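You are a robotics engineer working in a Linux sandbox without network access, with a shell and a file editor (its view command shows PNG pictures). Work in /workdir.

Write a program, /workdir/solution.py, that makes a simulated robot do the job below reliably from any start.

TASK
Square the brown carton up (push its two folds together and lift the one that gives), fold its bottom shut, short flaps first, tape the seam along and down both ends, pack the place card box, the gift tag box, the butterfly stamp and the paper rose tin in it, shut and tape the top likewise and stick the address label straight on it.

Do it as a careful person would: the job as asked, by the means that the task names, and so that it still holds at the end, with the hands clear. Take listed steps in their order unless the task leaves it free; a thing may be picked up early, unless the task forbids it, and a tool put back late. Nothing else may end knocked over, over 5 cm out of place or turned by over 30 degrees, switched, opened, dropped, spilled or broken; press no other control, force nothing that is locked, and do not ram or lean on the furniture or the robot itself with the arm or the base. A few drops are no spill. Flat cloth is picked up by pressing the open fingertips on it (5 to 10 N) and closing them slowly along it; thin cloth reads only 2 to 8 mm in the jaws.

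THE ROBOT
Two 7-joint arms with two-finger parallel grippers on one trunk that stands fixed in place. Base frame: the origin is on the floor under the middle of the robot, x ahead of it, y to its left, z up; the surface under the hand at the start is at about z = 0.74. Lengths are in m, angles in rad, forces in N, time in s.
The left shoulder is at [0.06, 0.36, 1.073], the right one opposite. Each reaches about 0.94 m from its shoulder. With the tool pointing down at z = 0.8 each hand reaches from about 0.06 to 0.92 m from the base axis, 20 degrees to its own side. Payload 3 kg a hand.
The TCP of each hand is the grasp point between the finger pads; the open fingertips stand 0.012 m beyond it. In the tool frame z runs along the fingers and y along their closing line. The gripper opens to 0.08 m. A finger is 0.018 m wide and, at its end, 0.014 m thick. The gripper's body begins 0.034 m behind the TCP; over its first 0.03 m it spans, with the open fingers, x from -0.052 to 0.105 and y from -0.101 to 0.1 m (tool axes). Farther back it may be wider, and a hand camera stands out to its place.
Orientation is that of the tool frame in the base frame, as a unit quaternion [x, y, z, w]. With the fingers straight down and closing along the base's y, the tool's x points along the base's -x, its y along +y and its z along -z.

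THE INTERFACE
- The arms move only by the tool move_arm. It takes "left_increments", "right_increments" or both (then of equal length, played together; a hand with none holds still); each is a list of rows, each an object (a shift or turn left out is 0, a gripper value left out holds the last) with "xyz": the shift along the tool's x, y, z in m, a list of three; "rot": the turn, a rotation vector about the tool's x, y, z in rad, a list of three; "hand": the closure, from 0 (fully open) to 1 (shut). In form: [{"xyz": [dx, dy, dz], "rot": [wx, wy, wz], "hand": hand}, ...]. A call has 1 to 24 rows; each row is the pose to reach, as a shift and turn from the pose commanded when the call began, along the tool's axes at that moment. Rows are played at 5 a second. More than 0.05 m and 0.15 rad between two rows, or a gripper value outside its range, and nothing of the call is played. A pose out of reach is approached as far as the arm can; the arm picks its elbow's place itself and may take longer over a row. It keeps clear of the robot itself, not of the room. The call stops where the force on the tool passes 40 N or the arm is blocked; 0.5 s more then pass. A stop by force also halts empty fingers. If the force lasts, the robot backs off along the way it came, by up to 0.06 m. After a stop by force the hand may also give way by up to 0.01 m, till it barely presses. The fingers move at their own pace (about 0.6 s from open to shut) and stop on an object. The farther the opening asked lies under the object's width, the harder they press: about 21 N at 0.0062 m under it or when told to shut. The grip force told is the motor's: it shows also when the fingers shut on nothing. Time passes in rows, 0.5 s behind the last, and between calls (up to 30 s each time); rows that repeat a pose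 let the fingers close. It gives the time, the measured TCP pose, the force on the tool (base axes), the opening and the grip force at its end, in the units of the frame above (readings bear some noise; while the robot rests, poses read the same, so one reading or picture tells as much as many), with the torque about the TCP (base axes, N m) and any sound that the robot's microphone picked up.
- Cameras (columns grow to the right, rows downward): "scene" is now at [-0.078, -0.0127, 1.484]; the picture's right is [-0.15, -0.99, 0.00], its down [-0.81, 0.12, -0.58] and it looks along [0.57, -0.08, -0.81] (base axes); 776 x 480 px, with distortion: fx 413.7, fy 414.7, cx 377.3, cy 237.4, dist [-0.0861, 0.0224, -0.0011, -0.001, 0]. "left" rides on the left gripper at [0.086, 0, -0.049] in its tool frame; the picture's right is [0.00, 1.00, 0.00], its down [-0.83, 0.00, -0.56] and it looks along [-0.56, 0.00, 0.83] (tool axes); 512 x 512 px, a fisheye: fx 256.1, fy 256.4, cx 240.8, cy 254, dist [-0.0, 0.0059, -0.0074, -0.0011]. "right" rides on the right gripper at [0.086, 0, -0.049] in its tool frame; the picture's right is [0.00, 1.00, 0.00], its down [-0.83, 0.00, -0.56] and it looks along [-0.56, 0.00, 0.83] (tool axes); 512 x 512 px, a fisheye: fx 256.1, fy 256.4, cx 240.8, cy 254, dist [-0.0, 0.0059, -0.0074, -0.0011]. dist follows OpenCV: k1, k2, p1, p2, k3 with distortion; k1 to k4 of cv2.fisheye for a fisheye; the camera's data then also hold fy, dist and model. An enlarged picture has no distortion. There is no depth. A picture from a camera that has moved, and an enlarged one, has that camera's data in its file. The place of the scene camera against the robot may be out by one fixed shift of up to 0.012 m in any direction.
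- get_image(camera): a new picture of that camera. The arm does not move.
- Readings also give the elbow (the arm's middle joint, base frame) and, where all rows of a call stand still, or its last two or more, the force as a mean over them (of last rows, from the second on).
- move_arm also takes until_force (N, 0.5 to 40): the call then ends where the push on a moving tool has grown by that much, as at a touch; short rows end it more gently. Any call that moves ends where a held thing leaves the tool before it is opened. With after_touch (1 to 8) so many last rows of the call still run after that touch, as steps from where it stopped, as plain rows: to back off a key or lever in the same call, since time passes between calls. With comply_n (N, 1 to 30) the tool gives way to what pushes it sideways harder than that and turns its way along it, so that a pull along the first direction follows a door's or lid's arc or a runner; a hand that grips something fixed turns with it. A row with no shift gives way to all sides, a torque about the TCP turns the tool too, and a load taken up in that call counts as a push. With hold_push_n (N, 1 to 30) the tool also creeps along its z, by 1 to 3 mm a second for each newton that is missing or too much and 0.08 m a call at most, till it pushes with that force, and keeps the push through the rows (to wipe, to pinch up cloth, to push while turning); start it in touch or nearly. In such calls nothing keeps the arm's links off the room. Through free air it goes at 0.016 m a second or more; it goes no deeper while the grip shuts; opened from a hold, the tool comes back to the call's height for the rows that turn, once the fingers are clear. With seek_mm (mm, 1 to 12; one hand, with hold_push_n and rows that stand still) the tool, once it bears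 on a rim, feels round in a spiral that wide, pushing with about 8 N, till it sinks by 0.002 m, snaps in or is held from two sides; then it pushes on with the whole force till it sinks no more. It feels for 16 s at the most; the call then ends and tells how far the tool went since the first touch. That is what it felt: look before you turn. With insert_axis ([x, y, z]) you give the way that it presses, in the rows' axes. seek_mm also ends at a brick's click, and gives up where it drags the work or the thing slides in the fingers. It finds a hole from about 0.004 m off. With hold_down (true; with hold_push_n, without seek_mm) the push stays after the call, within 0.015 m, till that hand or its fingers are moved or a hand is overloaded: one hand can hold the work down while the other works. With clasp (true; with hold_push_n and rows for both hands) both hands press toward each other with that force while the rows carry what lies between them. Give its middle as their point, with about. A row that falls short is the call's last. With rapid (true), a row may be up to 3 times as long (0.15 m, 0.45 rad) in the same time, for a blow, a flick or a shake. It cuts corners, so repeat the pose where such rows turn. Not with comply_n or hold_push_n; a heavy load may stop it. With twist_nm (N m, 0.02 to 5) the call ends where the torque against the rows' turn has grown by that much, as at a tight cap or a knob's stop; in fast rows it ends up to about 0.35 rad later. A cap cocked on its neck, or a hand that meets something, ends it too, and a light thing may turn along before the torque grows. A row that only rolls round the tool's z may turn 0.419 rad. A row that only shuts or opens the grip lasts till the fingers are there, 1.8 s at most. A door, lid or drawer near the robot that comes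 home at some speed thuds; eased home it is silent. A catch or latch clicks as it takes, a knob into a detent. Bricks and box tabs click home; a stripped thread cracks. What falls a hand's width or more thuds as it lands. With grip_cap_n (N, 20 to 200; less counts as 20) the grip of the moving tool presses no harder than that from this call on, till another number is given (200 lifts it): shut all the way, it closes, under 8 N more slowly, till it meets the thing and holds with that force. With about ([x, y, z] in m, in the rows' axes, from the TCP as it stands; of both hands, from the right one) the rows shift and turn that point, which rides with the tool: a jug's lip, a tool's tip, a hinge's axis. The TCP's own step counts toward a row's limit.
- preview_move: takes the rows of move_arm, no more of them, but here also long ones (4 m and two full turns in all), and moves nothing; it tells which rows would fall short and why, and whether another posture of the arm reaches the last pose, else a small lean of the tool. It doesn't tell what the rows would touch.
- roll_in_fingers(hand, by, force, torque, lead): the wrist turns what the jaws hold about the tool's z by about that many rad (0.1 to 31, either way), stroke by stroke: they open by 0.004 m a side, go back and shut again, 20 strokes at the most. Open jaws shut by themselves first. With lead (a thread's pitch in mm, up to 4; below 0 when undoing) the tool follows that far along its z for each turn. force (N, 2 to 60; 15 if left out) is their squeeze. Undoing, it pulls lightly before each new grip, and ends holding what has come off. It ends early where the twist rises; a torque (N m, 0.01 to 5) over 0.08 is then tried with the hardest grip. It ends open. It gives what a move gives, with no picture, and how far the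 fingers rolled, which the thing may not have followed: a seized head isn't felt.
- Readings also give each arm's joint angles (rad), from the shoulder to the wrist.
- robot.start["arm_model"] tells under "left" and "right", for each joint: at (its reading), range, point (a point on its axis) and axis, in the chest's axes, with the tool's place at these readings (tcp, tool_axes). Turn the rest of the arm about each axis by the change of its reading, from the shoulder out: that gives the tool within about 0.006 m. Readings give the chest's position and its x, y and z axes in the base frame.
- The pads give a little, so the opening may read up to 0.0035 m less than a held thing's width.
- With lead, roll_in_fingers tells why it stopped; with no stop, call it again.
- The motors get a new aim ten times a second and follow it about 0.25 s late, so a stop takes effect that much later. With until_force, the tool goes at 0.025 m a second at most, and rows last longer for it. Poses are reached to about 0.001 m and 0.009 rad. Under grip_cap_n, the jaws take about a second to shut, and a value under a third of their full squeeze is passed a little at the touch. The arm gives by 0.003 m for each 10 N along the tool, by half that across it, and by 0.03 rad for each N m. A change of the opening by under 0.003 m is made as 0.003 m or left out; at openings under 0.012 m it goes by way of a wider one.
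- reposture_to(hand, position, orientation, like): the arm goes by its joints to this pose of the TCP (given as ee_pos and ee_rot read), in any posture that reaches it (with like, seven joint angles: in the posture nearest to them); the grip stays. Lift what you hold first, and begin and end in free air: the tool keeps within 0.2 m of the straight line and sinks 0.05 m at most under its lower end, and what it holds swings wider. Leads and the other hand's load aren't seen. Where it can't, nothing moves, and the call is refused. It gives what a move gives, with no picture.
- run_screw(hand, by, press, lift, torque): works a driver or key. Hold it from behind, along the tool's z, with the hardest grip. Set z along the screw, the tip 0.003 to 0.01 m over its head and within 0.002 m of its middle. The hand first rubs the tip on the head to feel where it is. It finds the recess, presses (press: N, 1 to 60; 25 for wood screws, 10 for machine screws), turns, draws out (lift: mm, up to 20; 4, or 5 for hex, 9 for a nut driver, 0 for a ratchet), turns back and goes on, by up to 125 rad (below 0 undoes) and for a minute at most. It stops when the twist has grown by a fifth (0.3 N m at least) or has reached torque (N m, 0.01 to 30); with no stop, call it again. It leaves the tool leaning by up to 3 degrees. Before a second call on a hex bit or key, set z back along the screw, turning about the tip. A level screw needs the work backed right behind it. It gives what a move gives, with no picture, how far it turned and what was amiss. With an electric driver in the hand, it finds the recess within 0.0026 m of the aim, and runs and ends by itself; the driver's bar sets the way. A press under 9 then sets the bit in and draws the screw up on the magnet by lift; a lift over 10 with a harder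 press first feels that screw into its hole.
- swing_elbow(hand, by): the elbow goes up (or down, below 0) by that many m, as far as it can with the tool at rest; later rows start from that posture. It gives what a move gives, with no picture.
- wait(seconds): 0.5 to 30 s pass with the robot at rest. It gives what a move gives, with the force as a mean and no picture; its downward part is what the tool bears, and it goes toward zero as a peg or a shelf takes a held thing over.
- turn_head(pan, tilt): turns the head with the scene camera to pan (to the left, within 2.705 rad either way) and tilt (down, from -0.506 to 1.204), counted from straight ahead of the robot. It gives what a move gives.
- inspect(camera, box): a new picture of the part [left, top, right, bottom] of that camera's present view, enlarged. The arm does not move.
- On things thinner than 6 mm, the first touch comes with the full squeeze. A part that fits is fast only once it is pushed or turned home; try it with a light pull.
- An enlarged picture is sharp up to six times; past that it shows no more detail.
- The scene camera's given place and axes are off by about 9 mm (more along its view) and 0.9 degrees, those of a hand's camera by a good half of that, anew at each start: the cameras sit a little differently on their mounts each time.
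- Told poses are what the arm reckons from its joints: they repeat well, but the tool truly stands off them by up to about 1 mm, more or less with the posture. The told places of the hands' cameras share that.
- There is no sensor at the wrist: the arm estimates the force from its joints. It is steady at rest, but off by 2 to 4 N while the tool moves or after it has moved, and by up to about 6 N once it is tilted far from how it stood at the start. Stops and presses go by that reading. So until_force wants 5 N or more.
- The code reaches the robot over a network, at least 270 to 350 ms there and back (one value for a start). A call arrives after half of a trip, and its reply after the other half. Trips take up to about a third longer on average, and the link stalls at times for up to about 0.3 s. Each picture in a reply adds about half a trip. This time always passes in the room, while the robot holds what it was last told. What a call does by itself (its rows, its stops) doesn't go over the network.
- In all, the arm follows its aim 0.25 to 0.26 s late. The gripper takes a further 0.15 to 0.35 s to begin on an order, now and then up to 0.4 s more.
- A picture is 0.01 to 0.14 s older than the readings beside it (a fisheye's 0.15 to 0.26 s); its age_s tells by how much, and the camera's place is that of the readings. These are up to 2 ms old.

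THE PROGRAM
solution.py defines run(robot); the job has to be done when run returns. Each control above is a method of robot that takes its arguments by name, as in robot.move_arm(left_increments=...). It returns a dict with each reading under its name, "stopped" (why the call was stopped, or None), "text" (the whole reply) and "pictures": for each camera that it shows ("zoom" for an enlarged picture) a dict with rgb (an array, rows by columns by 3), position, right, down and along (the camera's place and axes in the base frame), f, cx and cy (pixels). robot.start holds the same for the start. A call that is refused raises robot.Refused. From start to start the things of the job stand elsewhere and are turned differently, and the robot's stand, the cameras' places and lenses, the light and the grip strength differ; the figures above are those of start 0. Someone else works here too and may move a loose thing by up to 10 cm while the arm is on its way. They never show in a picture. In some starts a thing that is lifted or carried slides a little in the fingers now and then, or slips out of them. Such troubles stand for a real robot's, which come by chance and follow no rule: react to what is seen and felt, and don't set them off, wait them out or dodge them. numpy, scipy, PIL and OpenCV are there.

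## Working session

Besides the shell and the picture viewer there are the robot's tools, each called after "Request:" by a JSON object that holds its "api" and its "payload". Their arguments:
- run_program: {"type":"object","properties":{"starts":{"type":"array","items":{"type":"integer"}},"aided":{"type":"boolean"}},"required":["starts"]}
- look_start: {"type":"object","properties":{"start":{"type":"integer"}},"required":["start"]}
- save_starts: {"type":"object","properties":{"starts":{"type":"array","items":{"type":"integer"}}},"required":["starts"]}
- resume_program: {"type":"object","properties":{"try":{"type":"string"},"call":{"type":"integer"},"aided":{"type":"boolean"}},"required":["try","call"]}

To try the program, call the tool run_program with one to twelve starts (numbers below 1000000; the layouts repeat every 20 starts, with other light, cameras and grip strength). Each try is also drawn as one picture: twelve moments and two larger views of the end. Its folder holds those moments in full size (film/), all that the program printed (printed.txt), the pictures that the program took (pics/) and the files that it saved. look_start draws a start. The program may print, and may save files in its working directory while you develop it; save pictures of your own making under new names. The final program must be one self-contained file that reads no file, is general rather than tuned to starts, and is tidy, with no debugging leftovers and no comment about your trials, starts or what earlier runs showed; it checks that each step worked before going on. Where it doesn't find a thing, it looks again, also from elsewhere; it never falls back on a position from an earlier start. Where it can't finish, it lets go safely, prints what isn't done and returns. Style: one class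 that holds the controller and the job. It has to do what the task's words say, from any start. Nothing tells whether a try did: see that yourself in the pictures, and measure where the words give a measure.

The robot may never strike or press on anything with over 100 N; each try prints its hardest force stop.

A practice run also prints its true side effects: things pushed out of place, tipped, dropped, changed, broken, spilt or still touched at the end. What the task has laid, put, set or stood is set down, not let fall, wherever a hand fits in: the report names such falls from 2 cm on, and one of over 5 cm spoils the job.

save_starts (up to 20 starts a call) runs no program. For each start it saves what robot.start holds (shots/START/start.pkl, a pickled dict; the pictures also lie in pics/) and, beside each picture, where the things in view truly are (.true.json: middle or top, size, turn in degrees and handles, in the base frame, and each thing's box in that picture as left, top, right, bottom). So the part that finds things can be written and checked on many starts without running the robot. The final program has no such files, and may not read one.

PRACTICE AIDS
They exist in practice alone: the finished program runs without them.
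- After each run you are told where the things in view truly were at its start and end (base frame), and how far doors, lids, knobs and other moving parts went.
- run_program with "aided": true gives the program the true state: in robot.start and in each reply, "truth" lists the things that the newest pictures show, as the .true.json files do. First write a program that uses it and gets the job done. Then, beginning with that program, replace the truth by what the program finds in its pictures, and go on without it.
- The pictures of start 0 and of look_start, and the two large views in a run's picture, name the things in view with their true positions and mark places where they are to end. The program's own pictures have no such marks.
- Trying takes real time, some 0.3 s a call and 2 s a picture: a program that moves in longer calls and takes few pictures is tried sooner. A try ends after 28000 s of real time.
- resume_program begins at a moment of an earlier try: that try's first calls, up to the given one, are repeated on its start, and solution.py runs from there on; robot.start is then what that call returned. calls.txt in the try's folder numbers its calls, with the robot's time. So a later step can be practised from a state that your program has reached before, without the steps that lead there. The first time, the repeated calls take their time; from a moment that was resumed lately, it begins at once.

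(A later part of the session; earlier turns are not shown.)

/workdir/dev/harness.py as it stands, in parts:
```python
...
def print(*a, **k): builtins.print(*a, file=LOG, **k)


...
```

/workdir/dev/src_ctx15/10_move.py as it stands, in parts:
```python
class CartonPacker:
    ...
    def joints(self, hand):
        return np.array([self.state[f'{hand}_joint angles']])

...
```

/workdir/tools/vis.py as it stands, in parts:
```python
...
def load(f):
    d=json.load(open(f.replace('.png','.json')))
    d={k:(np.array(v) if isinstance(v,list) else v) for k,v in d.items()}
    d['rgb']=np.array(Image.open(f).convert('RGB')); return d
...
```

Request:
{"api": "run_program", "payload": {"starts": [160,161,162,163,164,165,166,167], "aided": true}}

```text
start 160: the program ran to its end; ended at 875 s after 375 calls; force stops 0; side effects: none; picture: runs/096_start160/film.png
truly, at the start (base frame, m): brown carton middle [0.365, 0.015, 0.742], turned -88.0 degrees; place card box middle [0.489, 0.374, 0.762], turned -8.0 degrees; brown carton inside top [0.32, 0.013, 0.818], turned -88.0 degrees; gift tag box middle [0.582, 0.364, 0.76], turned -8.0 degrees; butterfly stamp middle [0.471, 0.243, 0.759], turned -3.0 degrees; paper rose tin middle [0.564, 0.23, 0.762], turned -8.0 degrees; address label middle [0.439, -0.511, 0.815], turned -108.0 degrees; carton leaflet middle [0.714, -0.14, 0.873], turned -89.0 degrees; brown carton back top flap middle [0.458, -0.133, 0.751], turned to 0.0 degrees (shut 90.0, open 0.0); order board middle [0.527, 0.306, 0.743], turned -8.0 degrees; brown carton front top flap middle [0.453, 0.017, 0.742], turned to 0.0 degrees (shut 90.0, open 0.0); brown carton left top flap middle [0.448, 0.052, 0.748], turned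 to 0.0 degrees (shut 90.0, open 0.0); brown carton back wall middle [0.369, -0.135, 0.751], turned to 178.0 degrees (shut 90.0, open 0.0); red parcel tape gun middle [0.403, -0.317, 0.769], turned 3.0 degrees; brown carton left wall middle [0.363, 0.05, 0.748], turned to 2.0 degrees (shut 90.0, open 0.0); brown carton back bottom flap middle [0.28, -0.138, 0.751], turned to 0.0 degrees (shut 90.0, open 0.0)
truly, at the end (base frame, m): brown carton middle [0.425, 0.077, 0.866], turned -95.0 degrees; place card box middle [0.489, 0.374, 0.762], turned -8.0 degrees; gift tag box middle [0.583, 0.364, 0.76], turned -8.0 degrees; butterfly stamp middle [0.471, 0.244, 0.759], turned -3.0 degrees; paper rose tin middle [0.564, 0.231, 0.762], turned -8.0 degrees; address label middle [0.439, -0.511, 0.815], turned -108.0 degrees; brown carton left wall middle [0.512, 0.178, 0.866], turned to 87.4 degrees (shut 90.0, open 0.0); brown carton left bottom flap middle [0.507, 0.14, 0.913], turned to 90.9 degrees (shut 90.0, open 0.0); red parcel tape gun middle [0.534, -0.313, 0.769], turned -22.0 degrees; label feeder middle [0.464, -0.519, 0.777], turned -108.0 degrees; order board middle [0.527, 0.306, 0.743], turned -8.0 degrees; brown carton back bottom flap middle [0.547, 0.059, 0.94], turned to 53.3 degrees (shut 90.0, open 0.0); brown carton front bottom flap middle [0.456, 0.074, 0.94], turned to 53.3 degrees (shut 90.0, open 0.0); brown carton left top flap middle [0.512, 0.177, 0.782], turned to 2.1 degrees (shut 90.0, open 0.0); brown carton back wall middle [0.577, 0.056, 0.866], turned to 92.6 degrees (shut 90.0, open 0.0); carton leaflet middle [0.768, -0.125, 0.873], turned -75.0 degrees
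truly, parts that move: brown carton back top flap turns from 90 (shut) to 0 (open) degrees: 0 at the start, 0 to 1.1 on the way, 0.5 at the end; brown carton front top flap turns from 90 (shut) to 0 (open) degrees: 0 at the start, 0 to 1.3 on the way, 1.3 at the end; brown carton left top flap turns from 90 (shut) to 0 (open) degrees: 0 at the start, 0 to 2.9 on the way, 2.1 at the end; brown carton back wall turns from 90 (shut) to 0 (open) degrees: 178 at the start, 45.7 to 178 on the way, 92.6 at the end; brown carton left wall turns from 90 (shut) to 0 (open) degrees: 2 at the start, 2 to 134.3 on the way, 87.4 at the end; brown carton back bottom flap turns from 90 (shut) to 0 (open) degrees: 0 at the start, 0 to 90.3 on the way, 53.3 at the end; brown carton right top flap turns from 90 (shut) to 0 (open) degrees: -0 at the start, -0 to 1.4 on the way, 1.3 at the end; brown carton right wall turns from 90 (shut) to 0 (open) degrees: 2 at the start, 2 to 134.3 on the way, 87.4 at the end

start 161: the program ran to its end; ended at 637 s after 285 calls; force stops 1, the hardest at 40 N; side effects: none; picture: runs/096_start161/film.png
truly, at the start (base frame, m): brown carton middle [0.48, 0.11, 0.742], turned -83.0 degrees; place card box middle [0.427, 0.485, 0.762], turned 32.0 degrees; brown carton inside top [0.436, 0.104, 0.818], turned -83.0 degrees; gift tag box middle [0.506, 0.536, 0.76], turned 32.0 degrees; butterfly stamp middle [0.497, 0.372, 0.759], turned 37.0 degrees; paper rose tin middle [0.577, 0.421, 0.762], turned 32.0 degrees; address label middle [0.504, -0.389, 0.815], turned -130.0 degrees; order board middle [0.5, 0.456, 0.743], turned 32.0 degrees; brown carton back top flap middle [0.587, -0.028, 0.751], turned to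 0.0 degrees (shut 90.0, open 0.0); brown carton back wall middle [0.499, -0.039, 0.751], turned to 178.0 degrees (shut 90.0, open 0.0); carton leaflet middle [0.797, 0.002, 0.873], turned -103.0 degrees; brown carton back bottom flap middle [0.411, -0.05, 0.751], turned to 0.0 degrees (shut 90.0, open 0.0); red parcel tape gun middle [0.475, -0.219, 0.769], turned 0.0 degrees; brown carton front top flap middle [0.568, 0.121, 0.742], turned to 0.0 degrees (shut 90.0, open 0.0); brown carton left top flap middle [0.56, 0.155, 0.748], turned to 0.0 degrees (shut 90.0, open 0.0); brown carton left wall middle [0.476, 0.145, 0.748], turned to 2.0 degrees (shut 90.0, open 0.0)
truly, at the end (base frame, m): brown carton middle [0.496, 0.123, 0.866], turned -108.0 degrees; place card box middle [0.427, 0.485, 0.762], turned 32.0 degrees; gift tag box middle [0.506, 0.536, 0.76], turned 32.0 degrees; butterfly stamp middle [0.497, 0.372, 0.759], turned 37.0 degrees; paper rose tin middle [0.577, 0.421, 0.762], turned 32.0 degrees; address label middle [0.504, -0.389, 0.815], turned -130.0 degrees; brown carton left bottom flap middle [0.59, 0.166, 0.913], turned to 89.8 degrees (shut 90.0, open 0.0); brown carton left wall middle [0.603, 0.202, 0.866], turned to 87.4 degrees (shut 90.0, open 0.0); label feeder middle [0.524, -0.406, 0.777], turned -130.0 degrees; brown carton front bottom flap middle [0.525, 0.113, 0.94], turned to 53.3 degrees (shut 90.0, open 0.0); brown carton back bottom flap middle [0.611, 0.078, 0.94], turned to 53.3 degrees (shut 90.0, open 0.0); order board middle [0.5, 0.456, 0.743], turned 32.0 degrees; brown carton left top flap middle [0.603, 0.202, 0.782], turned to 0.0 degrees (shut 90.0, open 0.0); red parcel tape gun middle [0.49, -0.229, 0.769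], turned -10.0 degrees; brown carton back wall middle [0.64, 0.068, 0.866], turned to 92.6 degrees (shut 90.0, open 0.0); brown carton right bottom flap middle [0.546, 0.025, 0.913], turned to 90.0 degrees (shut 90.0, open 0.0)
truly, parts that move: brown carton back top flap turns from 90 (shut) to 0 (open) degrees: 0 at the start, -0.1 to 2 on the way, 1 at the end; brown carton back wall turns from 90 (shut) to 0 (open) degrees: 178 at the start, 45.7 to 178 on the way, 92.6 at the end; brown carton back bottom flap turns from 90 (shut) to 0 (open) degrees: 0 at the start, 0 to 90.3 on the way, 53.3 at the end; brown carton front top flap turns from 90 (shut) to 0 (open) degrees: 0 at the start, -0.5 to 1.4 on the way, 1.3 at the end; brown carton left top flap turns from 90 (shut) to 0 (open) degrees: 0 at the start, 0 to 0 on the way, 0 at the end; brown carton left wall turns from 90 (shut) to 0 (open) degrees: 2 at the start, 2 to 134.3 on the way, 87.4 at the end; brown carton right bottom flap turns from 90 (shut) to 0 (open) degrees: -0 at the start, -0 to 168.2 on the way, 90 at the end; brown carton right top flap turns from 90 (shut) to 0 (open) degrees: -0 at the start, -0 to 1.5 on the way, 1.4 at the end

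start 162: the program ran to its end; ended at 463 s after 229 calls; force stops 0; side effects: oc gun on the floor; picture: runs/096_start162/film.png
truly, at the start (base frame, m): brown carton middle [0.574, 0.091, 0.742], turned -74.0 degrees; place card box middle [0.564, 0.461, 0.762], turned -24.0 degrees; brown carton inside top [0.531, 0.078, 0.818], turned -74.0 degrees; gift tag box middle [0.652, 0.426, 0.76], turned -24.0 degrees; butterfly stamp middle [0.511, 0.341, 0.759], turned -19.0 degrees; paper rose tin middle [0.597, 0.303, 0.762], turned -24.0 degrees; address label middle [0.543, -0.468, 0.815], turned -89.0 degrees; order board middle [0.582, 0.386, 0.743], turned -24.0 degrees; brown carton back bottom flap middle [0.53, -0.078, 0.751], turned to 0.0 degrees (shut 90.0, open 0.0); brown carton front bottom flap middle [0.489, 0.066, 0.742], turned to 0.0 degrees (shut 90.0, open 0.0); brown carton left bottom flap middle [0.483, 0.101, 0.748], turned to 0.0 degrees (shut 90.0, open 0.0); brown carton left wall middle [0.565, 0.124, 0.748], turned to 2.0 degrees (shut 90.0, open 0.0); brown carton back wall middle [0.616, -0.053, 0.751], turned to 178.0 degrees (shut 90.0, open 0.0); brown carton left top flap middle [0.646, 0.148, 0.748], turned to 0.0 degrees (shut 90.0, open 0.0); brown carton front top flap middle [0.66, 0.115, 0.742], turned to 0.0 degrees (shut 90.0, open 0.0); red parcel tape gun middle [0.572, -0.292, 0.769], turned -2.0 degrees
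truly, at the end (base frame, m): brown carton middle [0.445, 0.113, 0.866], turned -104.0 degrees; place card box middle [0.564, 0.461, 0.762], turned -24.0 degrees; brown carton inside top [0.52, 0.094, 0.911], turned -104.0 degrees; gift tag box middle [0.652, 0.426, 0.76], turned -24.0 degrees; butterfly stamp middle [0.511, 0.341, 0.759], turned -19.0 degrees; paper rose tin middle [0.597, 0.303, 0.762], turned -24.0 degrees; address label middle [0.543, -0.468, 0.815], turned -89.0 degrees; brown carton left wall middle [0.546, 0.199, 0.866], turned to 87.4 degrees (shut 90.0, open 0.0); brown carton left bottom flap middle [0.535, 0.163, 0.912], turned to 91.6 degrees (shut 90.0, open 0.0); label feeder middle [0.569, -0.468, 0.777], turned -89.0 degrees; order board middle [0.582, 0.386, 0.743], turned -24.0 degrees; brown carton front bottom flap middle [0.475, 0.105, 0.94], turned to 53.3 degrees (shut 90.0, open 0.0); brown carton back bottom flap middle [0.563, 0.076, 0.94], turned to 53.3 degrees (shut 90.0, open 0.0); brown carton left top flap middle [0.546, 0.199, 0.782], turned to 0.0 degrees (shut 90.0, open 0.0); brown carton back wall middle [0.592, 0.069, 0.866], turned to 92.6 degrees (shut 90.0, open 0.0); brown carton right bottom flap middle [0.502, 0.019, 0.914], turned to 88.9 degrees (shut 90.0, open 0.0)
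truly, parts that move: brown carton back bottom flap turns from 90 (shut) to 0 (open) degrees: 0 at the start, 0 to 90.3 on the way, 53.3 at the end; brown carton front bottom flap turns from 90 (shut) to 0 (open) degrees: 0 at the start, 0 to 90.3 on the way, 53.3 at the end; brown carton left bottom flap turns from 90 (shut) to 0 (open) degrees: 0 at the start, 0 to 172 on the way, 91.6 at the end; brown carton left wall turns from 90 (shut) to 0 (open) degrees: 2 at the start, 2 to 134.9 on the way, 87.4 at the end; brown carton back wall turns from 90 (shut) to 0 (open) degrees: 178 at the start, 45.1 to 178 on the way, 92.6 at the end; brown carton left top flap turns from 90 (shut) to 0 (open) degrees: 0 at the start, 0 to 0 on the way, 0 at the end; brown carton front top flap turns from 90 (shut) to 0 (open) degrees: 0 at the start, 0 to 1 on the way, 1 at the end; brown carton right bottom flap turns from 90 (shut) to 0 (open) degrees: -0 at the start, -0 to 161.4 on the way, 88.9 at the end

start 163: the program ran to its end; ended at 502 s after 241 calls; force stops 0; side effects: oc gun on the floor; picture: runs/096_start163/film.png
truly, at the start (base frame, m): brown carton middle [0.606, 0.066, 0.742], turned -86.0 degrees; place card box middle [0.649, 0.363, 0.762], turned 68.0 degrees; brown carton inside top [0.562, 0.063, 0.818], turned -86.0 degrees; gift tag box middle [0.681, 0.451, 0.76], turned 68.0 degrees; butterfly stamp middle [0.771, 0.313, 0.759], turned 73.0 degrees; paper rose tin middle [0.807, 0.4, 0.762], turned 68.0 degrees; address label middle [0.58, -0.53, 0.815], turned -54.0 degrees; order board middle [0.724, 0.383, 0.743], turned 68.0 degrees; brown carton back bottom flap middle [0.528, -0.09, 0.751], turned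 to 0.0 degrees (shut 90.0, open 0.0); brown carton front bottom flap middle [0.518, 0.06, 0.742], turned to 0.0 degrees (shut 90.0, open 0.0); brown carton left bottom flap middle [0.519, 0.095, 0.748], turned to 0.0 degrees (shut 90.0, open 0.0); brown carton left wall middle [0.604, 0.101, 0.748], turned to 2.0 degrees (shut 90.0, open 0.0); brown carton back wall middle [0.616, -0.084, 0.751], turned to 178.0 degrees (shut 90.0, open 0.0); brown carton left top flap middle [0.689, 0.107, 0.748], turned to 0.0 degrees (shut 90.0, open 0.0); brown carton front top flap middle [0.695, 0.072, 0.742], turned to 0.0 degrees (shut 90.0, open 0.0); brown carton back top flap middle [0.705, -0.078, 0.751], turned to 0.0 degrees (shut 90.0, open 0.0)
truly, at the end (base frame, m): brown carton middle [0.489, 0.073, 0.866], turned -104.0 degrees; place card box middle [0.649, 0.363, 0.762], turned 68.0 degrees; brown carton inside top [0.564, 0.054, 0.911], turned -104.0 degrees; gift tag box middle [0.681, 0.451, 0.76], turned 68.0 degrees; butterfly stamp middle [0.771, 0.313, 0.759], turned 73.0 degrees; paper rose tin middle [0.807, 0.4, 0.762], turned 68.0 degrees; address label middle [0.579, -0.531, 0.815], turned -56.0 degrees; brown carton left wall middle [0.591, 0.159, 0.866], turned to 87.4 degrees (shut 90.0, open 0.0); label feeder middle [0.6, -0.517, 0.777], turned -56.0 degrees; brown carton left bottom flap middle [0.58, 0.123, 0.913], turned to 90.0 degrees (shut 90.0, open 0.0); order board middle [0.724, 0.383, 0.743], turned 68.0 degrees; brown carton front bottom flap middle [0.519, 0.066, 0.94], turned to 53.3 degrees (shut 90.0, open 0.0); brown carton left top flap middle [0.591, 0.159, 0.782], turned to -0.0 degrees (shut 90.0, open 0.0); brown carton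 back bottom flap middle [0.607, 0.037, 0.94], turned to 53.3 degrees (shut 90.0, open 0.0); brown carton right wall middle [0.536, -0.057, 0.866], turned to 87.4 degrees (shut 90.0, open 0.0); brown carton right bottom flap middle [0.546, -0.021, 0.912], turned to 91.1 degrees (shut 90.0, open 0.0)
truly, parts that move: brown carton back bottom flap turns from 90 (shut) to 0 (open) degrees: 0 at the start, 0 to 90.3 on the way, 53.3 at the end; brown carton front bottom flap turns from 90 (shut) to 0 (open) degrees: 0 at the start, 0 to 90.3 on the way, 53.3 at the end; brown carton left bottom flap turns from 90 (shut) to 0 (open) degrees: 0 at the start, 0 to 167.5 on the way, 90 at the end; brown carton left wall turns from 90 (shut) to 0 (open) degrees: 2 at the start, 2 to 133.5 on the way, 87.4 at the end; brown carton back wall turns from 90 (shut) to 0 (open) degrees: 178 at the start, 46.5 to 178 on the way, 92.6 at the end; brown carton left top flap turns from 90 (shut) to 0 (open) degrees: 0 at the start, 0 to 0 on the way, -0 at the end; brown carton front top flap turns from 90 (shut) to 0 (open) degrees: 0 at the start, -0.3 to 1.4 on the way, 1.4 at the end; brown carton back top flap turns from 90 (shut) to 0 (open) degrees: 0 at the start, -0.3 to 1 on the way, 0.7 at the end

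start 164: the program ran to its end; ended at 331 s after 154 calls; force stops 0; side effects: oc gun on the floor; picture: runs/096_start164/film.png
truly, at the start (base frame, m): brown carton middle [0.508, 0.092, 0.742], turned -71.0 degrees; place card box middle [0.559, 0.461, 0.762], turned 29.0 degrees; brown carton inside top [0.465, 0.077, 0.818], turned -71.0 degrees; gift tag box middle [0.64, 0.509, 0.76], turned 29.0 degrees; butterfly stamp middle [0.623, 0.346, 0.759], turned 34.0 degrees; paper rose tin middle [0.706, 0.391, 0.762], turned 29.0 degrees; address label middle [0.627, -0.475, 0.815], turned -59.0 degrees; brown carton back bottom flap middle [0.472, -0.079, 0.751], turned to 0.0 degrees (shut 90.0, open 0.0); brown carton back wall middle [0.556, -0.05, 0.751], turned to 178.0 degrees (shut 90.0, open 0.0); brown carton front bottom flap middle [0.424, 0.063, 0.742], turned to 0.0 degrees (shut 90.0, open 0.0); brown carton back top flap middle [0.64, -0.021, 0.751], turned to 0.0 degrees (shut 90.0, open 0.0); brown carton left bottom flap middle [0.416, 0.097, 0.748], turned to 0.0 degrees (shut 90.0, open 0.0); brown carton left wall middle [0.496, 0.125, 0.748], turned to 2.0 degrees (shut 90.0, open 0.0); order board middle [0.631, 0.43, 0.743], turned 29.0 degrees; brown carton front top flap middle [0.592, 0.12, 0.742], turned to 0.0 degrees (shut 90.0, open 0.0); red parcel tape gun middle [0.582, -0.285, 0.769], turned 5.0 degrees
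truly, at the end (base frame, m): brown carton middle [0.448, 0.079, 0.866], turned -104.0 degrees; place card box middle [0.559, 0.461, 0.762], turned 29.0 degrees; gift tag box middle [0.64, 0.509, 0.76], turned 29.0 degrees; butterfly stamp middle [0.623, 0.346, 0.759], turned 34.0 degrees; paper rose tin middle [0.706, 0.391, 0.762], turned 29.0 degrees; address label middle [0.627, -0.475, 0.815], turned -59.0 degrees; label feeder middle [0.65, -0.462, 0.777], turned -59.0 degrees; brown carton left wall middle [0.549, 0.165, 0.866], turned to 87.4 degrees (shut 90.0, open 0.0); brown carton left bottom flap middle [0.538, 0.128, 0.913], turned to 90.1 degrees (shut 90.0, open 0.0); order board middle [0.631, 0.43, 0.743], turned 29.0 degrees; brown carton front bottom flap middle [0.478, 0.071, 0.94], turned to 53.3 degrees (shut 90.0, open 0.0); brown carton left top flap middle [0.549, 0.165, 0.782], turned to 0.2 degrees (shut 90.0, open 0.0); brown carton back bottom flap middle [0.566, 0.042, 0.94], turned to 53.0 degrees (shut 90.0, open 0.0); brown carton right wall middle [0.494, -0.052, 0.866], turned to 87.4 degrees (shut 90.0, open 0.0); brown carton back wall middle [0.595, 0.034, 0.866], turned to 92.6 degrees (shut 90.0, open 0.0); brown carton right bottom flap middle [0.505, -0.015, 0.913], turned to 90.0 degrees (shut 90.0, open 0.0)
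truly, parts that move: brown carton back bottom flap turns from 90 (shut) to 0 (open) degrees: 0 at the start, 0 to 90 on the way, 53 at the end; brown carton back wall turns from 90 (shut) to 0 (open) degrees: 178 at the start, 45.6 to 178 on the way, 92.6 at the end; brown carton front bottom flap turns from 90 (shut) to 0 (open) degrees: 0 at the start, 0 to 90.3 on the way, 53.3 at the end; brown carton back top flap turns from 90 (shut) to 0 (open) degrees: 0 at the start, 0 to 1.1 on the way, 0.6 at the end; brown carton left bottom flap turns from 90 (shut) to 0 (open) degrees: 0 at the start, 0 to 169 on the way, 90.1 at the end; brown carton left wall turns from 90 (shut) to 0 (open) degrees: 2 at the start, 2 to 134.4 on the way, 87.4 at the end; brown carton front top flap turns from 90 (shut) to 0 (open) degrees: 0 at the start, -0.2 to 0.8 on the way, 0.8 at the end; brown carton left top flap turns from 90 (shut) to 0 (open) degrees: 0 at the start, 0 to 0.2 on the way, 0.2 at the end

start 165: the program ran to its end; ended at 745 s after 320 calls; force stops 0; side effects: none; picture: runs/096_start165/film.png
truly, at the start (base frame, m): brown carton middle [0.494, 0.221, 0.742], turned -97.0 degrees; place card box middle [0.544, 0.445, 0.762], turned -170.0 degrees; brown carton inside top [0.449, 0.227, 0.818], turned -97.0 degrees; gift tag box middle [0.452, 0.427, 0.76], turned -170.0 degrees; butterfly stamp middle [0.522, 0.576, 0.759], turned -165.0 degrees; paper rose tin middle [0.429, 0.56, 0.762], turned -170.0 degrees; address label middle [0.433, -0.347, 0.815], turned -128.0 degrees; brown carton back top flap middle [0.564, 0.062, 0.751], turned to 0.0 degrees (shut 90.0, open 0.0); carton leaflet middle [0.797, 0.157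, 0.873], turned -86.0 degrees; brown carton back wall middle [0.476, 0.073, 0.751], turned to 178.0 degrees (shut 90.0, open 0.0); order board middle [0.488, 0.499, 0.743], turned -170.0 degrees; red parcel tape gun middle [0.504, -0.174, 0.769], turned 10.0 degrees; brown carton front top flap middle [0.582, 0.211, 0.742], turned to 0.0 degrees (shut 90.0, open 0.0); brown carton left top flap middle [0.582, 0.246, 0.748], turned to 0.0 degrees (shut 90.0, open 0.0); brown carton back bottom flap middle [0.387, 0.083, 0.751], turned to 0.0 degrees (shut 90.0, open 0.0); brown carton left wall middle [0.498, 0.256, 0.748], turned to 2.0 degrees (shut 90.0, open 0.0)
truly, at the end (base frame, m): brown carton middle [0.327, 0.128, 0.866], turned -127.0 degrees; place card box middle [0.544, 0.445, 0.762], turned -170.0 degrees; gift tag box middle [0.452, 0.427, 0.76], turned -170.0 degrees; butterfly stamp middle [0.522, 0.576, 0.759], turned -165.0 degrees; paper rose tin middle [0.429, 0.56, 0.762], turned -170.0 degrees; address label middle [0.433, -0.347, 0.815], turned -128.0 degrees; label feeder middle [0.454, -0.363, 0.777], turned -128.0 degrees; brown carton left wall middle [0.453, 0.169, 0.866], turned to 87.4 degrees (shut 90.0, open 0.0); brown carton left bottom flap middle [0.429, 0.14, 0.914], turned to 89.0 degrees (shut 90.0, open 0.0); order board middle [0.488, 0.499, 0.743], turned -170.0 degrees; brown carton left top flap middle [0.453, 0.169, 0.782], turned to 0.0 degrees (shut 90.0, open 0.0); brown carton front bottom flap middle [0.351, 0.11, 0.94], turned to 53.3 degrees (shut 90.0, open 0.0); carton leaflet middle [0.844, 0.189, 0.873], turned -72.0 degrees; brown carton back bottom flap middle [0.421, 0.049, 0.94], turned to 53.3 degrees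 (shut 90.0, open 0.0); tea towel middle [0.745, -0.636, 0.756], its own corners [[0.72, -0.563, 0.741], [0.617, -0.659, 0.741], [0.862, -0.689, 0.744], [0.793, -0.521, 0.742]], 28% lying open
truly, parts that move: brown carton back top flap turns from 90 (shut) to 0 (open) degrees: 0 at the start, 0 to 1.4 on the way, 0.8 at the end; brown carton back wall turns from 90 (shut) to 0 (open) degrees: 178 at the start, 45.5 to 178 on the way, 92.6 at the end; brown carton front top flap turns from 90 (shut) to 0 (open) degrees: 0 at the start, 0 to 1.2 on the way, 1.1 at the end; brown carton left top flap turns from 90 (shut) to 0 (open) degrees: 0 at the start, 0 to 0 on the way, 0 at the end; brown carton back bottom flap turns from 90 (shut) to 0 (open) degrees: 0 at the start, 0 to 90.4 on the way, 53.3 at the end; brown carton left wall turns from 90 (shut) to 0 (open) degrees: 2 at the start, 2 to 134.5 on the way, 87.4 at the end; brown carton left bottom flap turns from 90 (shut) to 0 (open) degrees: 0 at the start, 0 to 165.2 on the way, 89 at the end; brown carton front bottom flap turns from 90 (shut) to 0 (open) degrees: 0 at the start, 0 to 90.3 on the way, 53.3 at the end

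start 166: the program ran to its end; ended at 309 s after 157 calls; force stops 0; side effects: oc gun on the floor; picture: runs/096_start166/film.png
truly, at the start (base frame, m): brown carton middle [0.59, 0.062, 0.742], turned -88.0 degrees; place card box middle [0.641, 0.423, 0.762], turned -14.0 degrees; brown carton inside top [0.545, 0.06, 0.818], turned -88.0 degrees; gift tag box middle [0.733, 0.404, 0.76], turned -14.0 degrees; butterfly stamp middle [0.61, 0.295, 0.759], turned -9.0 degrees; paper rose tin middle [0.701, 0.273, 0.762], turned -14.0 degrees; address label middle [0.587, -0.504, 0.815], turned -124.0 degrees; brown carton back bottom flap middle [0.505, -0.091, 0.751], turned to 0.0 degrees (shut 90.0, open 0.0); brown carton back wall middle [0.594, -0.088, 0.751], turned to 178.0 degrees (shut 90.0, open 0.0); brown carton front bottom flap middle [0.501, 0.059, 0.742], turned to 0.0 degrees (shut 90.0, open 0.0); brown carton left bottom flap middle [0.504, 0.094, 0.748], turned to 0.0 degrees (shut 90.0, open 0.0); brown carton back top flap middle [0.683, -0.086, 0.751], turned to 0.0 degrees (shut 90.0, open 0.0); brown carton left wall middle [0.589, 0.097, 0.748], turned to 2.0 degrees (shut 90.0, open 0.0); order board middle [0.672, 0.352, 0.743], turned -14.0 degrees; brown carton front top flap middle [0.679, 0.064, 0.742], turned to 0.0 degrees (shut 90.0, open 0.0); brown carton left top flap middle [0.674, 0.099, 0.748], turned to 0.0 degrees (shut 90.0, open 0.0)
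truly, at the end (base frame, m): brown carton middle [0.496, 0.084, 0.866], turned -105.0 degrees; place card box middle [0.641, 0.423, 0.762], turned -14.0 degrees; brown carton inside top [0.57, 0.065, 0.911], turned -105.0 degrees; gift tag box middle [0.733, 0.404, 0.76], turned -14.0 degrees; butterfly stamp middle [0.61, 0.295, 0.759], turned -9.0 degrees; paper rose tin middle [0.701, 0.273, 0.762], turned -14.0 degrees; address label middle [0.587, -0.504, 0.815], turned -124.0 degrees; brown carton left wall middle [0.598, 0.17, 0.866], turned to 87.4 degrees (shut 90.0, open 0.0); brown carton left bottom flap middle [0.587, 0.133, 0.913], turned to 89.7 degrees (shut 90.0, open 0.0); label feeder middle [0.609, -0.519, 0.777], turned -124.0 degrees; order board middle [0.672, 0.352, 0.743], turned -14.0 degrees; brown carton front bottom flap middle [0.526, 0.077, 0.94], turned to 53.3 degrees (shut 90.0, open 0.0); brown carton left top flap middle [0.598, 0.17, 0.782], turned to -0.0 degrees (shut 90.0, open 0.0); brown carton back bottom flap middle [0.613, 0.046, 0.94], turned to 53.3 degrees (shut 90.0, open 0.0); brown carton right wall middle [0.541, -0.047, 0.866], turned to 87.4 degrees (shut 90.0, open 0.0); brown carton back wall middle [0.643, 0.039, 0.866], turned to 92.6 degrees (shut 90.0, open 0.0)
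truly, parts that move: brown carton back bottom flap turns from 90 (shut) to 0 (open) degrees: 0 at the start, 0 to 90.3 on the way, 53.3 at the end; brown carton back wall turns from 90 (shut) to 0 (open) degrees: 178 at the start, 46.2 to 178 on the way, 92.6 at the end; brown carton front bottom flap turns from 90 (shut) to 0 (open) degrees: 0 at the start, 0 to 90.3 on the way, 53.3 at the end; brown carton left bottom flap turns from 90 (shut) to 0 (open) degrees: 0 at the start, 0 to 168 on the way, 89.7 at the end; brown carton back top flap turns from 90 (shut) to 0 (open) degrees: 0 at the start, -0.1 to 1.3 on the way, 0.5 at the end; brown carton left wall turns from 90 (shut) to 0 (open) degrees: 2 at the start, 2 to 133.8 on the way, 87.4 at the end; brown carton front top flap turns from 90 (shut) to 0 (open) degrees: 0 at the start, -0.3 to 1.1 on the way, 1.1 at the end; brown carton left top flap turns from 90 (shut) to 0 (open) degrees: 0 at the start, 0 to 0 on the way, -0 at the end

start 167: the program ran to its end; ended at 514 s after 221 calls; force stops 0; side effects: none; picture: runs/096_start167/film.png
truly, at the start (base frame, m): brown carton middle [0.51, 0.07, 0.742], turned -90.0 degrees; place card box middle [0.523, 0.368, 0.762], turned 101.0 degrees; brown carton inside top [0.465, 0.07, 0.818], turned -90.0 degrees; gift tag box middle [0.502, 0.46, 0.76], turned 101.0 degrees; butterfly stamp middle [0.653, 0.393, 0.759], turned 106.0 degrees; paper rose tin middle [0.635, 0.486, 0.762], turned 101.0 degrees; address label middle [0.544, -0.435, 0.815], turned -90.0 degrees; carton leaflet middle [0.83, -0.02, 0.873], turned -90.0 degrees; brown carton back top flap middle [0.599, -0.08, 0.751], turned to 0.0 degrees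 (shut 90.0, open 0.0); brown carton back wall middle [0.51, -0.08, 0.751], turned to 178.0 degrees (shut 90.0, open 0.0); red parcel tape gun middle [0.53, -0.29, 0.769], turned 0.0 degrees; brown carton front top flap middle [0.599, 0.07, 0.742], turned to 0.0 degrees (shut 90.0, open 0.0); brown carton left top flap middle [0.595, 0.105, 0.748], turned to 0.0 degrees (shut 90.0, open 0.0); brown carton back bottom flap middle [0.421, -0.08, 0.751], turned to 0.0 degrees (shut 90.0, open 0.0); order board middle [0.575, 0.426, 0.743], turned 101.0 degrees; brown carton left bottom flap middle [0.425, 0.105, 0.748], turned to 0.0 degrees (shut 90.0, open 0.0)
truly, at the end (base frame, m): brown carton middle [0.423, 0.154, 0.866], turned -105.0 degrees; place card box middle [0.523, 0.368, 0.762], turned 101.0 degrees; gift tag box middle [0.502, 0.46, 0.76], turned 101.0 degrees; butterfly stamp middle [0.653, 0.393, 0.759], turned 106.0 degrees; paper rose tin middle [0.635, 0.486, 0.762], turned 101.0 degrees; address label middle [0.544, -0.435, 0.815], turned -90.0 degrees; brown carton left bottom flap middle [0.514, 0.202, 0.913], turned to 90.4 degrees (shut 90.0, open 0.0); brown carton left wall middle [0.526, 0.239, 0.866], turned to 87.4 degrees (shut 90.0, open 0.0); label feeder middle [0.57, -0.435, 0.777], turned -90.0 degrees; brown carton back bottom flap middle [0.54, 0.116, 0.94], turned to 53.3 degrees (shut 90.0, open 0.0); brown carton front bottom flap middle [0.453, 0.146, 0.94], turned to 53.3 degrees (shut 90.0, open 0.0); order board middle [0.575, 0.426, 0.743], turned 101.0 degrees; brown carton left top flap middle [0.526, 0.239, 0.782], turned to 0.0 degrees (shut 90.0, open 0.0); red parcel tape gun middle [0.53, -0.257, 0.769], turned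 44.0 degrees; brown carton back wall middle [0.57, 0.108, 0.866], turned to 92.6 degrees (shut 90.0, open 0.0); brown carton right bottom flap middle [0.479, 0.059, 0.913], turned to 89.7 degrees (shut 90.0, open 0.0)
truly, parts that move: brown carton back top flap turns from 90 (shut) to 0 (open) degrees: 0 at the start, -0.4 to 1.6 on the way, 0.8 at the end; brown carton back wall turns from 90 (shut) to 0 (open) degrees: 178 at the start, 45.3 to 178 on the way, 92.6 at the end; brown carton front top flap turns from 90 (shut) to 0 (open) degrees: 0 at the start, -0.4 to 1.1 on the way, 1.1 at the end; brown carton left top flap turns from 90 (shut) to 0 (open) degrees: 0 at the start, 0 to 0 on the way, 0 at the end; brown carton back bottom flap turns from 90 (shut) to 0 (open) degrees: 0 at the start, 0 to 90.3 on the way, 53.3 at the end; brown carton left bottom flap turns from 90 (shut) to 0 (open) degrees: 0 at the start, 0 to 169.7 on the way, 90.4 at the end; brown carton left wall turns from 90 (shut) to 0 (open) degrees: 2 at the start, 2 to 134.7 on the way, 87.4 at the end; brown carton front bottom flap turns from 90 (shut) to 0 (open) degrees: 0 at the start, 0 to 90.3 on the way, 53.3 at the end
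```

```bash
cd /workdir && for d in runs/096_*; do echo "--- $d"; grep -E "DROP|LIES|AFTER|Trouble|FAIL|STOP" $d/log.txt | cut -c1-170; done
```

```text
--- runs/096_start160
DROP 0 row 14 of 16 [ 0.399 -0.245  1.149]
Trouble: the gun slipped out of the right hand.
LIES #134 [ 0.526 -0.33   0.809] h [ 0.431 -0.324  0.809] yaw -14.0 tilt 0 [0.78, 0.838]
AFTER True #155 [ 0.529 -0.334  0.769] h [ 0.434 -0.328  0.769] yaw -14.0 tilt 0 [0.74, 0.798]
DROP 1 row 12 of 16 [ 0.39  -0.23   1.132]
Trouble: the gun slipped out of the right hand.
Trouble in letting go: the left hand fell short of its pose.
LIES #188 [ 0.529 -0.336  0.808] h [ 0.434 -0.331  0.808] yaw -13.0 tilt 0 [0.779, 0.837]
AFTER True #209 [ 0.534 -0.336  0.769] h [ 0.439 -0.332  0.769] yaw -13.0 tilt 0 [0.74, 0.798]
DROP 2 row 12 of 17 [ 0.44  -0.23   1.123]
Trouble: the gun slipped out of the right hand.
LIES #251 [ 0.527 -0.328  0.808] h [ 0.432 -0.325  0.809] yaw -12.0 tilt 1 [0.777, 0.839]
AFTER True #272 [ 0.532 -0.331  0.769] h [ 0.437 -0.329  0.769] yaw -12.0 tilt 0 [0.74, 0.798]
DROP 3 row 16 of 17 [ 0.482 -0.215  1.149]
Trouble: the gun slipped out of the right hand.
LIES #303 [ 0.531 -0.332  0.808] h [ 0.436 -0.33   0.809] yaw -12.0 tilt 1 [0.777, 0.838]
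AFTER True #325 [ 0.528 -0.31   0.769] h [ 0.435 -0.289  0.769] yaw -23.0 tilt 0 [0.74, 0.798]
DROP 4 row 11 of 18 [ 0.485 -0.237  1.101]
Trouble: the gun slipped out of the right hand.
LIES #350 [ 0.427 -0.23   0.769] h [ 0.339 -0.193  0.769] yaw -33.0 tilt 0 [0.74, 0.798]
AFTER True #373 [ 0.534 -0.313  0.769] h [ 0.44  -0.294  0.769] yaw -22.0 tilt 0 [0.74, 0.798]
--- runs/096_start161
  #104 STOP stopped in row 12 (left hand): the force on the tool passed its limit at 40 N (the readings are from after the stop); th ['_run_code', '<module>', 'run', 'EXT
DROP 0 row 10 of 14 [ 0.481 -0.203  1.08 ]
Trouble: the gun slipped out of the right hand.
LIES #113 [ 0.475 -0.218  0.808] h [ 0.382 -0.235  0.809] yaw 0.0 tilt 1 [0.777, 0.838]
AFTER True #135 [ 0.516 -0.204  0.769] h [ 0.421 -0.212  0.769] yaw -6.0 tilt 0 [0.74, 0.798]
DROP 1 row 4 of 14 [ 0.484 -0.196  1.002]
Trouble: the gun slipped out of the right hand.
LIES #166 [ 0.533 -0.231  0.769] h [ 0.44  -0.249  0.769] yaw 0.0 tilt 0 [0.74, 0.798]
AFTER True #169 [ 0.533 -0.231  0.769] h [ 0.44  -0.249  0.769] yaw 0.0 tilt 0 [0.74, 0.798]
DROP 2 row 10 of 14 [ 0.486 -0.172  1.127]
Trouble: the gun slipped out of the right hand.
LIES #205 [ 0.502 -0.217  0.808] h [ 0.408 -0.224  0.809] yaw -6.0 tilt 1 [0.777, 0.838]
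AFTER True #227 [ 0.512 -0.218  0.769] h [ 0.417 -0.226  0.769] yaw -6.0 tilt 0 [0.74, 0.798]
DROP 3 row 1 of 14 [ 0.479 -0.22   0.939]
Trouble: the gun slipped out of the right hand.
LIES #252 [ 0.51  -0.213  0.769] h [ 0.415 -0.221  0.769] yaw -6.0 tilt 0 [0.74, 0.798]
AFTER True #255 [ 0.51  -0.213  0.769] h [ 0.415 -0.221  0.769] yaw -6.0 tilt 0 [0.74, 0.798]
DROP 4 row 3 of 14 [ 0.48  -0.207  0.981]
Trouble: the gun slipped out of the right hand.
LIES #280 [ 0.49  -0.229  0.769] h [ 0.395 -0.23   0.769] yaw -10.0 tilt 0 [0.74, 0.798]
AFTER True #283 [ 0.49  -0.229  0.769] h [ 0.395 -0.23   0.769] yaw -10.0 tilt 0 [0.74, 0.798]
--- runs/096_start162
DROP 0 row 4 of 14 [ 0.501 -0.241  1.002]
Trouble: the gun slipped out of the right hand.
Trouble in letting go: the left hand fell short of its pose.
LIES #126 [ 0.568 -0.274  0.769] h [ 0.476 -0.296  0.769] yaw 3.0 tilt 0 [0.74, 0.798]
AFTER True #129 [ 0.568 -0.274  0.769] h [ 0.476 -0.296  0.769] yaw 3.0 tilt 0 [0.74, 0.798]
DROP 1 row 1 of 14 [ 0.522 -0.274  0.94 ]
Trouble: the gun slipped out of the right hand.
Trouble in letting go: the left hand fell short of its pose.
LIES #156 [ 0.568 -0.275  0.769] h [ 0.475 -0.296  0.769] yaw 2.0 tilt 0 [0.74, 0.798]
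AFTER True #159 [ 0.568 -0.275  0.769] h [ 0.475 -0.296  0.769] yaw 2.0 tilt 0 [0.74, 0.798]
DROP 2 row 11 of 14 [ 0.458 -0.177  1.148]
Trouble: the gun slipped out of the right hand.
Trouble in letting go: the left hand fell short of its pose.
LIES #186 [ 0.569 -0.275  0.808] h [ 0.476 -0.295  0.809] yaw 2.0 tilt 0 [0.778, 0.838]
Trouble: the upturned gun is not to be seen.
Trouble: the gun is not to be seen.
Trouble: the upturned gun is not to be seen.
AFTER False #229 [ 0.569 -0.275  0.808] h [ 0.476 -0.295  0.809] yaw 2.0 tilt 0 [0.778, 0.838]
--- runs/096_start163
DROP 0 row 5 of 14 [ 0.561 -0.27   1.023]
Trouble: the gun slipped out of the right hand.
LIES #112 [ 0.708 -0.385  0.767] h [ 0.762 -0.307  0.761] yaw -114.0 tilt 176 [0.727, 0.808]
AFTER True #134 [ 0.662 -0.305  0.769] h [ 0.568 -0.325  0.769] yaw 1.0 tilt 0 [0.74, 0.798]
DROP 1 row 3 of 14 [ 0.586 -0.288  0.982]
Trouble: the gun slipped out of the right hand.
LIES #159 [ 0.658 -0.312  0.769] h [ 0.569 -0.345  0.769] yaw 10.0 tilt 0 [0.74, 0.798]
AFTER True #162 [ 0.658 -0.312  0.769] h [ 0.569 -0.345  0.769] yaw 10.0 tilt 0 [0.74, 0.798]
DROP 2 row 13 of 14 [ 0.502 -0.214  1.148]
Trouble: the gun slipped out of the right hand.
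LIES #197 [ 0.663 -0.286  0.809] h [ 0.578 -0.329  0.808] yaw 16.0 tilt 0 [0.779, 0.838]
Trouble: the upturned gun is not to be seen.
Trouble: the upturned gun is not to be seen.
Trouble: the upturned gun is not to be seen.
AFTER False #241 [ 0.663 -0.286  0.809] h [ 0.578 -0.329  0.808] yaw 16.0 tilt 0 [0.779, 0.838]
--- runs/096_start164
DROP 0 row 12 of 14 [ 0.463 -0.209  1.149]
Trouble: the gun slipped out of the right hand.
LIES #114 [ 0.584 -0.285  0.786] h [ 0.493 -0.31   0.798] yaw 4.0 tilt 7 [0.737, 0.835]
Trouble: the upturned gun is not to be seen.
Trouble: the right hand fell short of its pose.
Trouble: the left hand fell short of its pose.
AFTER False #154 [ 0.584 -0.285  0.786] h [ 0.493 -0.31   0.798] yaw 4.0 tilt 7 [0.737, 0.835]
--- runs/096_start165
DROP 0 row 2 of 14 [ 0.484 -0.202  0.961]
Trouble: the gun slipped out of the right hand.
LIES #124 [ 0.552 -0.167  0.769] h [ 0.465 -0.207  0.769] yaw 14.0 tilt 0 [0.74, 0.798]
AFTER True #127 [ 0.552 -0.167  0.769] h [ 0.465 -0.207  0.769] yaw 14.0 tilt 0 [0.74, 0.798]
DROP 1 row 3 of 14 [ 0.473 -0.202  0.981]
Trouble: the gun slipped out of the right hand.
LIES #152 [ 0.579 -0.23   0.769] h [ 0.487 -0.255  0.769] yaw 5.0 tilt 0 [0.74, 0.798]
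AFTER True #155 [ 0.579 -0.23   0.769] h [ 0.487 -0.255  0.769] yaw 5.0 tilt 0 [0.74, 0.798]
DROP 2 row 10 of 14 [ 0.393 -0.221  1.128]
Trouble: the gun slipped out of the right hand.
LIES #190 [ 0.592 -0.203  0.809] h [ 0.503 -0.238  0.809] yaw 11.0 tilt 0 [0.779, 0.839]
AFTER True #212 [ 0.613 -0.149  0.769] h [ 0.533 -0.201  0.769] yaw 23.0 tilt 0 [0.74, 0.798]
DROP 3 row 10 of 14 [ 0.394 -0.216  1.127]
Trouble: the gun slipped out of the right hand.
LIES #237 [ 0.612 -0.148  0.808] h [ 0.533 -0.2    0.808] yaw 23.0 tilt 0 [0.779, 0.838]
AFTER True #258 [ 0.62  -0.147  0.769] h [ 0.541 -0.199  0.769] yaw 23.0 tilt 0 [0.74, 0.798]
DROP 4 row 11 of 14 [ 0.226 -0.146  1.147]
Trouble: the gun slipped out of the right hand.
LIES #289 [ 0.621 -0.149  0.809] h [ 0.541 -0.2    0.809] yaw 22.0 tilt 0 [0.78, 0.838]
Trouble: the right hand fell short of its pose.
Trouble: the right hand fell short of its pose.
Trouble: the right hand fell short of its pose.
AFTER False #320 [ 0.276 -0.156  0.769] h [ 0.181 -0.152  0.769] yaw -13.0 tilt 0 [0.74, 0.798]
--- runs/096_start166
DROP 0 row 13 of 14 [ 0.509 -0.207  1.149]
Trouble: the gun slipped out of the right hand.
LIES #112 [ 0.618 -0.296  0.808] h [ 0.525 -0.313  0.809] yaw 0.0 tilt 0 [0.779, 0.838]
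Trouble: the upturned gun is not to be seen.
Trouble: the upturned gun is not to be seen.
Trouble: the upturned gun is not to be seen.
AFTER False #157 [ 0.618 -0.296  0.808] h [ 0.525 -0.313  0.809] yaw 0.0 tilt 0 [0.779, 0.838]
--- runs/096_start167
DROP 0 row 5 of 14 [ 0.458 -0.202  1.023]
Trouble: the gun slipped out of the right hand.
LIES #123 [ 0.53  -0.257  0.769] h [ 0.476 -0.335  0.769] yaw 44.0 tilt 0 [0.74, 0.798]
  #130 STOP stopped in row 8 (right hand): the force on the tool changed by as much as was asked; the commanded pose now lies on the ['retrieve_gun', 'grasp', 'play', 'mo
  #136 STOP stopped in row 8 (right hand): the force on the tool changed by as much as was asked; the commanded pose now lies on the ['retrieve_gun', 'grasp', 'play', 'mo
  #142 STOP stopped in row 8 (right hand): the force on the tool changed by as much as was asked; the commanded pose now lies on the ['retrieve_gun', 'grasp', 'play', 'mo
  #148 STOP stopped in row 8 (right hand): the force on the tool changed by as much as was asked; the commanded pose now lies on the ['retrieve_gun', 'grasp', 'play', 'mo
Trouble: the fallen gun could not be gripped.
  #162 STOP stopped in row 8 (right hand): the force on the tool changed by as much as was asked; the commanded pose now lies on the ['retrieve_gun', 'grasp', 'play', 'mo
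  #168 STOP stopped in row 8 (right hand): the force on the tool changed by as much as was asked; the commanded pose now lies on the ['retrieve_gun', 'grasp', 'play', 'mo
  #174 STOP stopped in row 8 (right hand): the force on the tool changed by as much as was asked; the commanded pose now lies on the ['retrieve_gun', 'grasp', 'play', 'mo
  #180 STOP stopped in row 8 (right hand): the force on the tool changed by as much as was asked; the commanded pose now lies on the ['retrieve_gun', 'grasp', 'play', 'mo
Trouble: the fallen gun could not be gripped.
  #194 STOP stopped in row 8 (right hand): the force on the tool changed by as much as was asked; the commanded pose now lies on the ['retrieve_gun', 'grasp', 'play', 'mo
  #200 STOP stopped in row 8 (right hand): the force on the tool changed by as much as was asked; the commanded pose now lies on the ['retrieve_gun', 'grasp', 'play', 'mo
  #207 STOP stopped in row 8 (right hand): the force on the tool changed by as much as was asked; the commanded pose now lies on the ['retrieve_gun', 'grasp', 'play', 'mo
  #213 STOP stopped in row 8 (right hand): the force on the tool changed by as much as was asked; the commanded pose now lies on the ['retrieve_gun', 'grasp', 'play', 'mo
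Trouble: the fallen gun could not be gripped.
AFTER False #221 [ 0.53  -0.257  0.769] h [ 0.476 -0.335  0.769] yaw 44.0 tilt 0 [0.74, 0.798]
```

```bash
cd /workdir && ls runs/096_start167/pics | tail -30 | tr '\n' ' '; grep -A3 "TROUBLE at" runs/096_start162/log.txt | sed -n 5,9p | cut -c1-220; python3 - <<'EOF'
import pickle,numpy as np
np.set_printoptions(precision=3,suppress=True,linewidth=200)
for r,lo,hi in (('096_start162',116,124),('096_start167',126,131)):
    j=pickle.load(open(f'/workdir/runs/{r}/joints.pkl','rb'))[0]
    for e in j:
        if lo<=e['n']<=hi:
            h='left' if 'left_increments' in e['k'] or e['k'].get('hand')=='left' else 'right'
            a=e['after'][h]; print(r[-3:],e['n'],h,e['stack'][-4:],a[1],np.round(a[0],2),a[4])
EOF
```

```text
189_scene.json 189_scene.png 190_zoom.json 190_zoom.png 193_right.json 193_right.png 200_right.json 200_right.png 206_right.json 206_right.png 213_right.json 213_right.png 217_scene.json 217_scene.png 223_scene.json 223_scene.png 224_zoom.json 224_zoom.png 227_right.json 227_right.png 234_right.json 234_right.png 241_right.json 241_right.png 248_right.json 248_right.png 252_scene.json 252_scene.png 258_scene.json 258_scene.png --
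TROUBLE at call 146 t 328 ['grip:362', 'move:338', 'check_loads:356']
TROUBLE left [0.537 0.156 0.935] [-1.1 -0.1 14.8] [-1.15  1.18  1.51  2.27 -0.94  0.98 -0.93]
TROUBLE right [ 0.521 -0.274  0.94 ] [1.3 0.4 0.6] [-1.58  1.05  1.62  2.59 -1.5   0.83 -2.12]
Trouble: the gun slipped out of the right hand.
162 116 right ['run', 'EXTRA', 'grip', 'move'] [ 0.502 -0.241  1.002] [-1.48  1.32  1.78  2.44 -1.03  1.21 -2.33] [-0.1 -0.6  0.2]
162 118 right ['recover', 'let_go', 'shift', 'move'] [ 0.501 -0.242  1.022] [-1.49  1.31  1.82  2.42 -0.99  1.24 -2.33] [ 2.3  0.2 -0.8]
162 119 left ['let_go', 'release_flaps', 'shift', 'move'] [0.539 0.158 0.987] [-1.18  1.15  1.63  2.25 -0.86  1.07 -0.92] [-0.4  0.  -2.2]
162 120 left ['recover', 'let_go', 'shift', 'move'] [0.539 0.158 1.007] [-1.19  1.14  1.67  2.23 -0.83  1.1  -0.92] [-0.1 -0.9 -0.2]
162 121 right ['recover', 'let_go', 'shift', 'move'] [ 0.502 -0.241  1.042] [-1.48  1.3   1.87  2.4  -0.95  1.27 -2.33] [ 0.9  0.  -2.2]
162 122 left ['recover', 'let_go', 'rest', 'move'] [0.539 0.249 1.08 ] [-1.4   1.18  1.85  2.18 -0.72  1.33 -1.04] [-1.7 -1.7  1.2]
162 123 left ['recover', 'recover', 'let_go', 'rest'] [0.6  0.4  1.08] [-1.58  0.56  1.7   2.04 -0.59  1.24  0.36] [ 0.6 -1.4  0.4]
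162 124 right ['recover', 'recover', 'let_go', 'rest'] [ 0.601 -0.4    1.079] [-1.59  0.56  1.7   2.04 -0.59  1.23  0.35] [ 0.4 -0.1  0.3]
167 126 right ['grasp', 'hover', 'prepare', 'prepare'] [ 0.443 -0.366  1.084] [-1.66  1.42  2.13  2.44 -1.03  1.8  -3.03] [-0.5 -0.2  0.9]
167 127 right ['retrieve_gun', 'grasp', 'hover', 'move'] [ 0.443 -0.367  0.859] [-1.74  1.44  1.54  2.65 -1.53  1.44 -3.01] [ 0.  -1.   0.7]
167 129 right ['retrieve_gun', 'grasp', 'play', 'move'] [ 0.446 -0.366  0.808] [-1.7   1.45  1.4   2.62 -1.67  1.38 -2.99] [ 0.4 -0.2  2. ]
167 130 right ['retrieve_gun', 'grasp', 'play', 'move'] [ 0.446 -0.366  0.78 ] [-1.66  1.38  1.3   2.61 -1.73  1.27 -2.96] [-1.6  1.1  5.5]
167 131 right ['retrieve_gun', 'grasp', 'play', 'move'] [ 0.445 -0.366  0.808] [-1.69  1.37  1.39  2.62 -1.61  1.31 -3.  ] [-0.7 -0.1  0.3]
```

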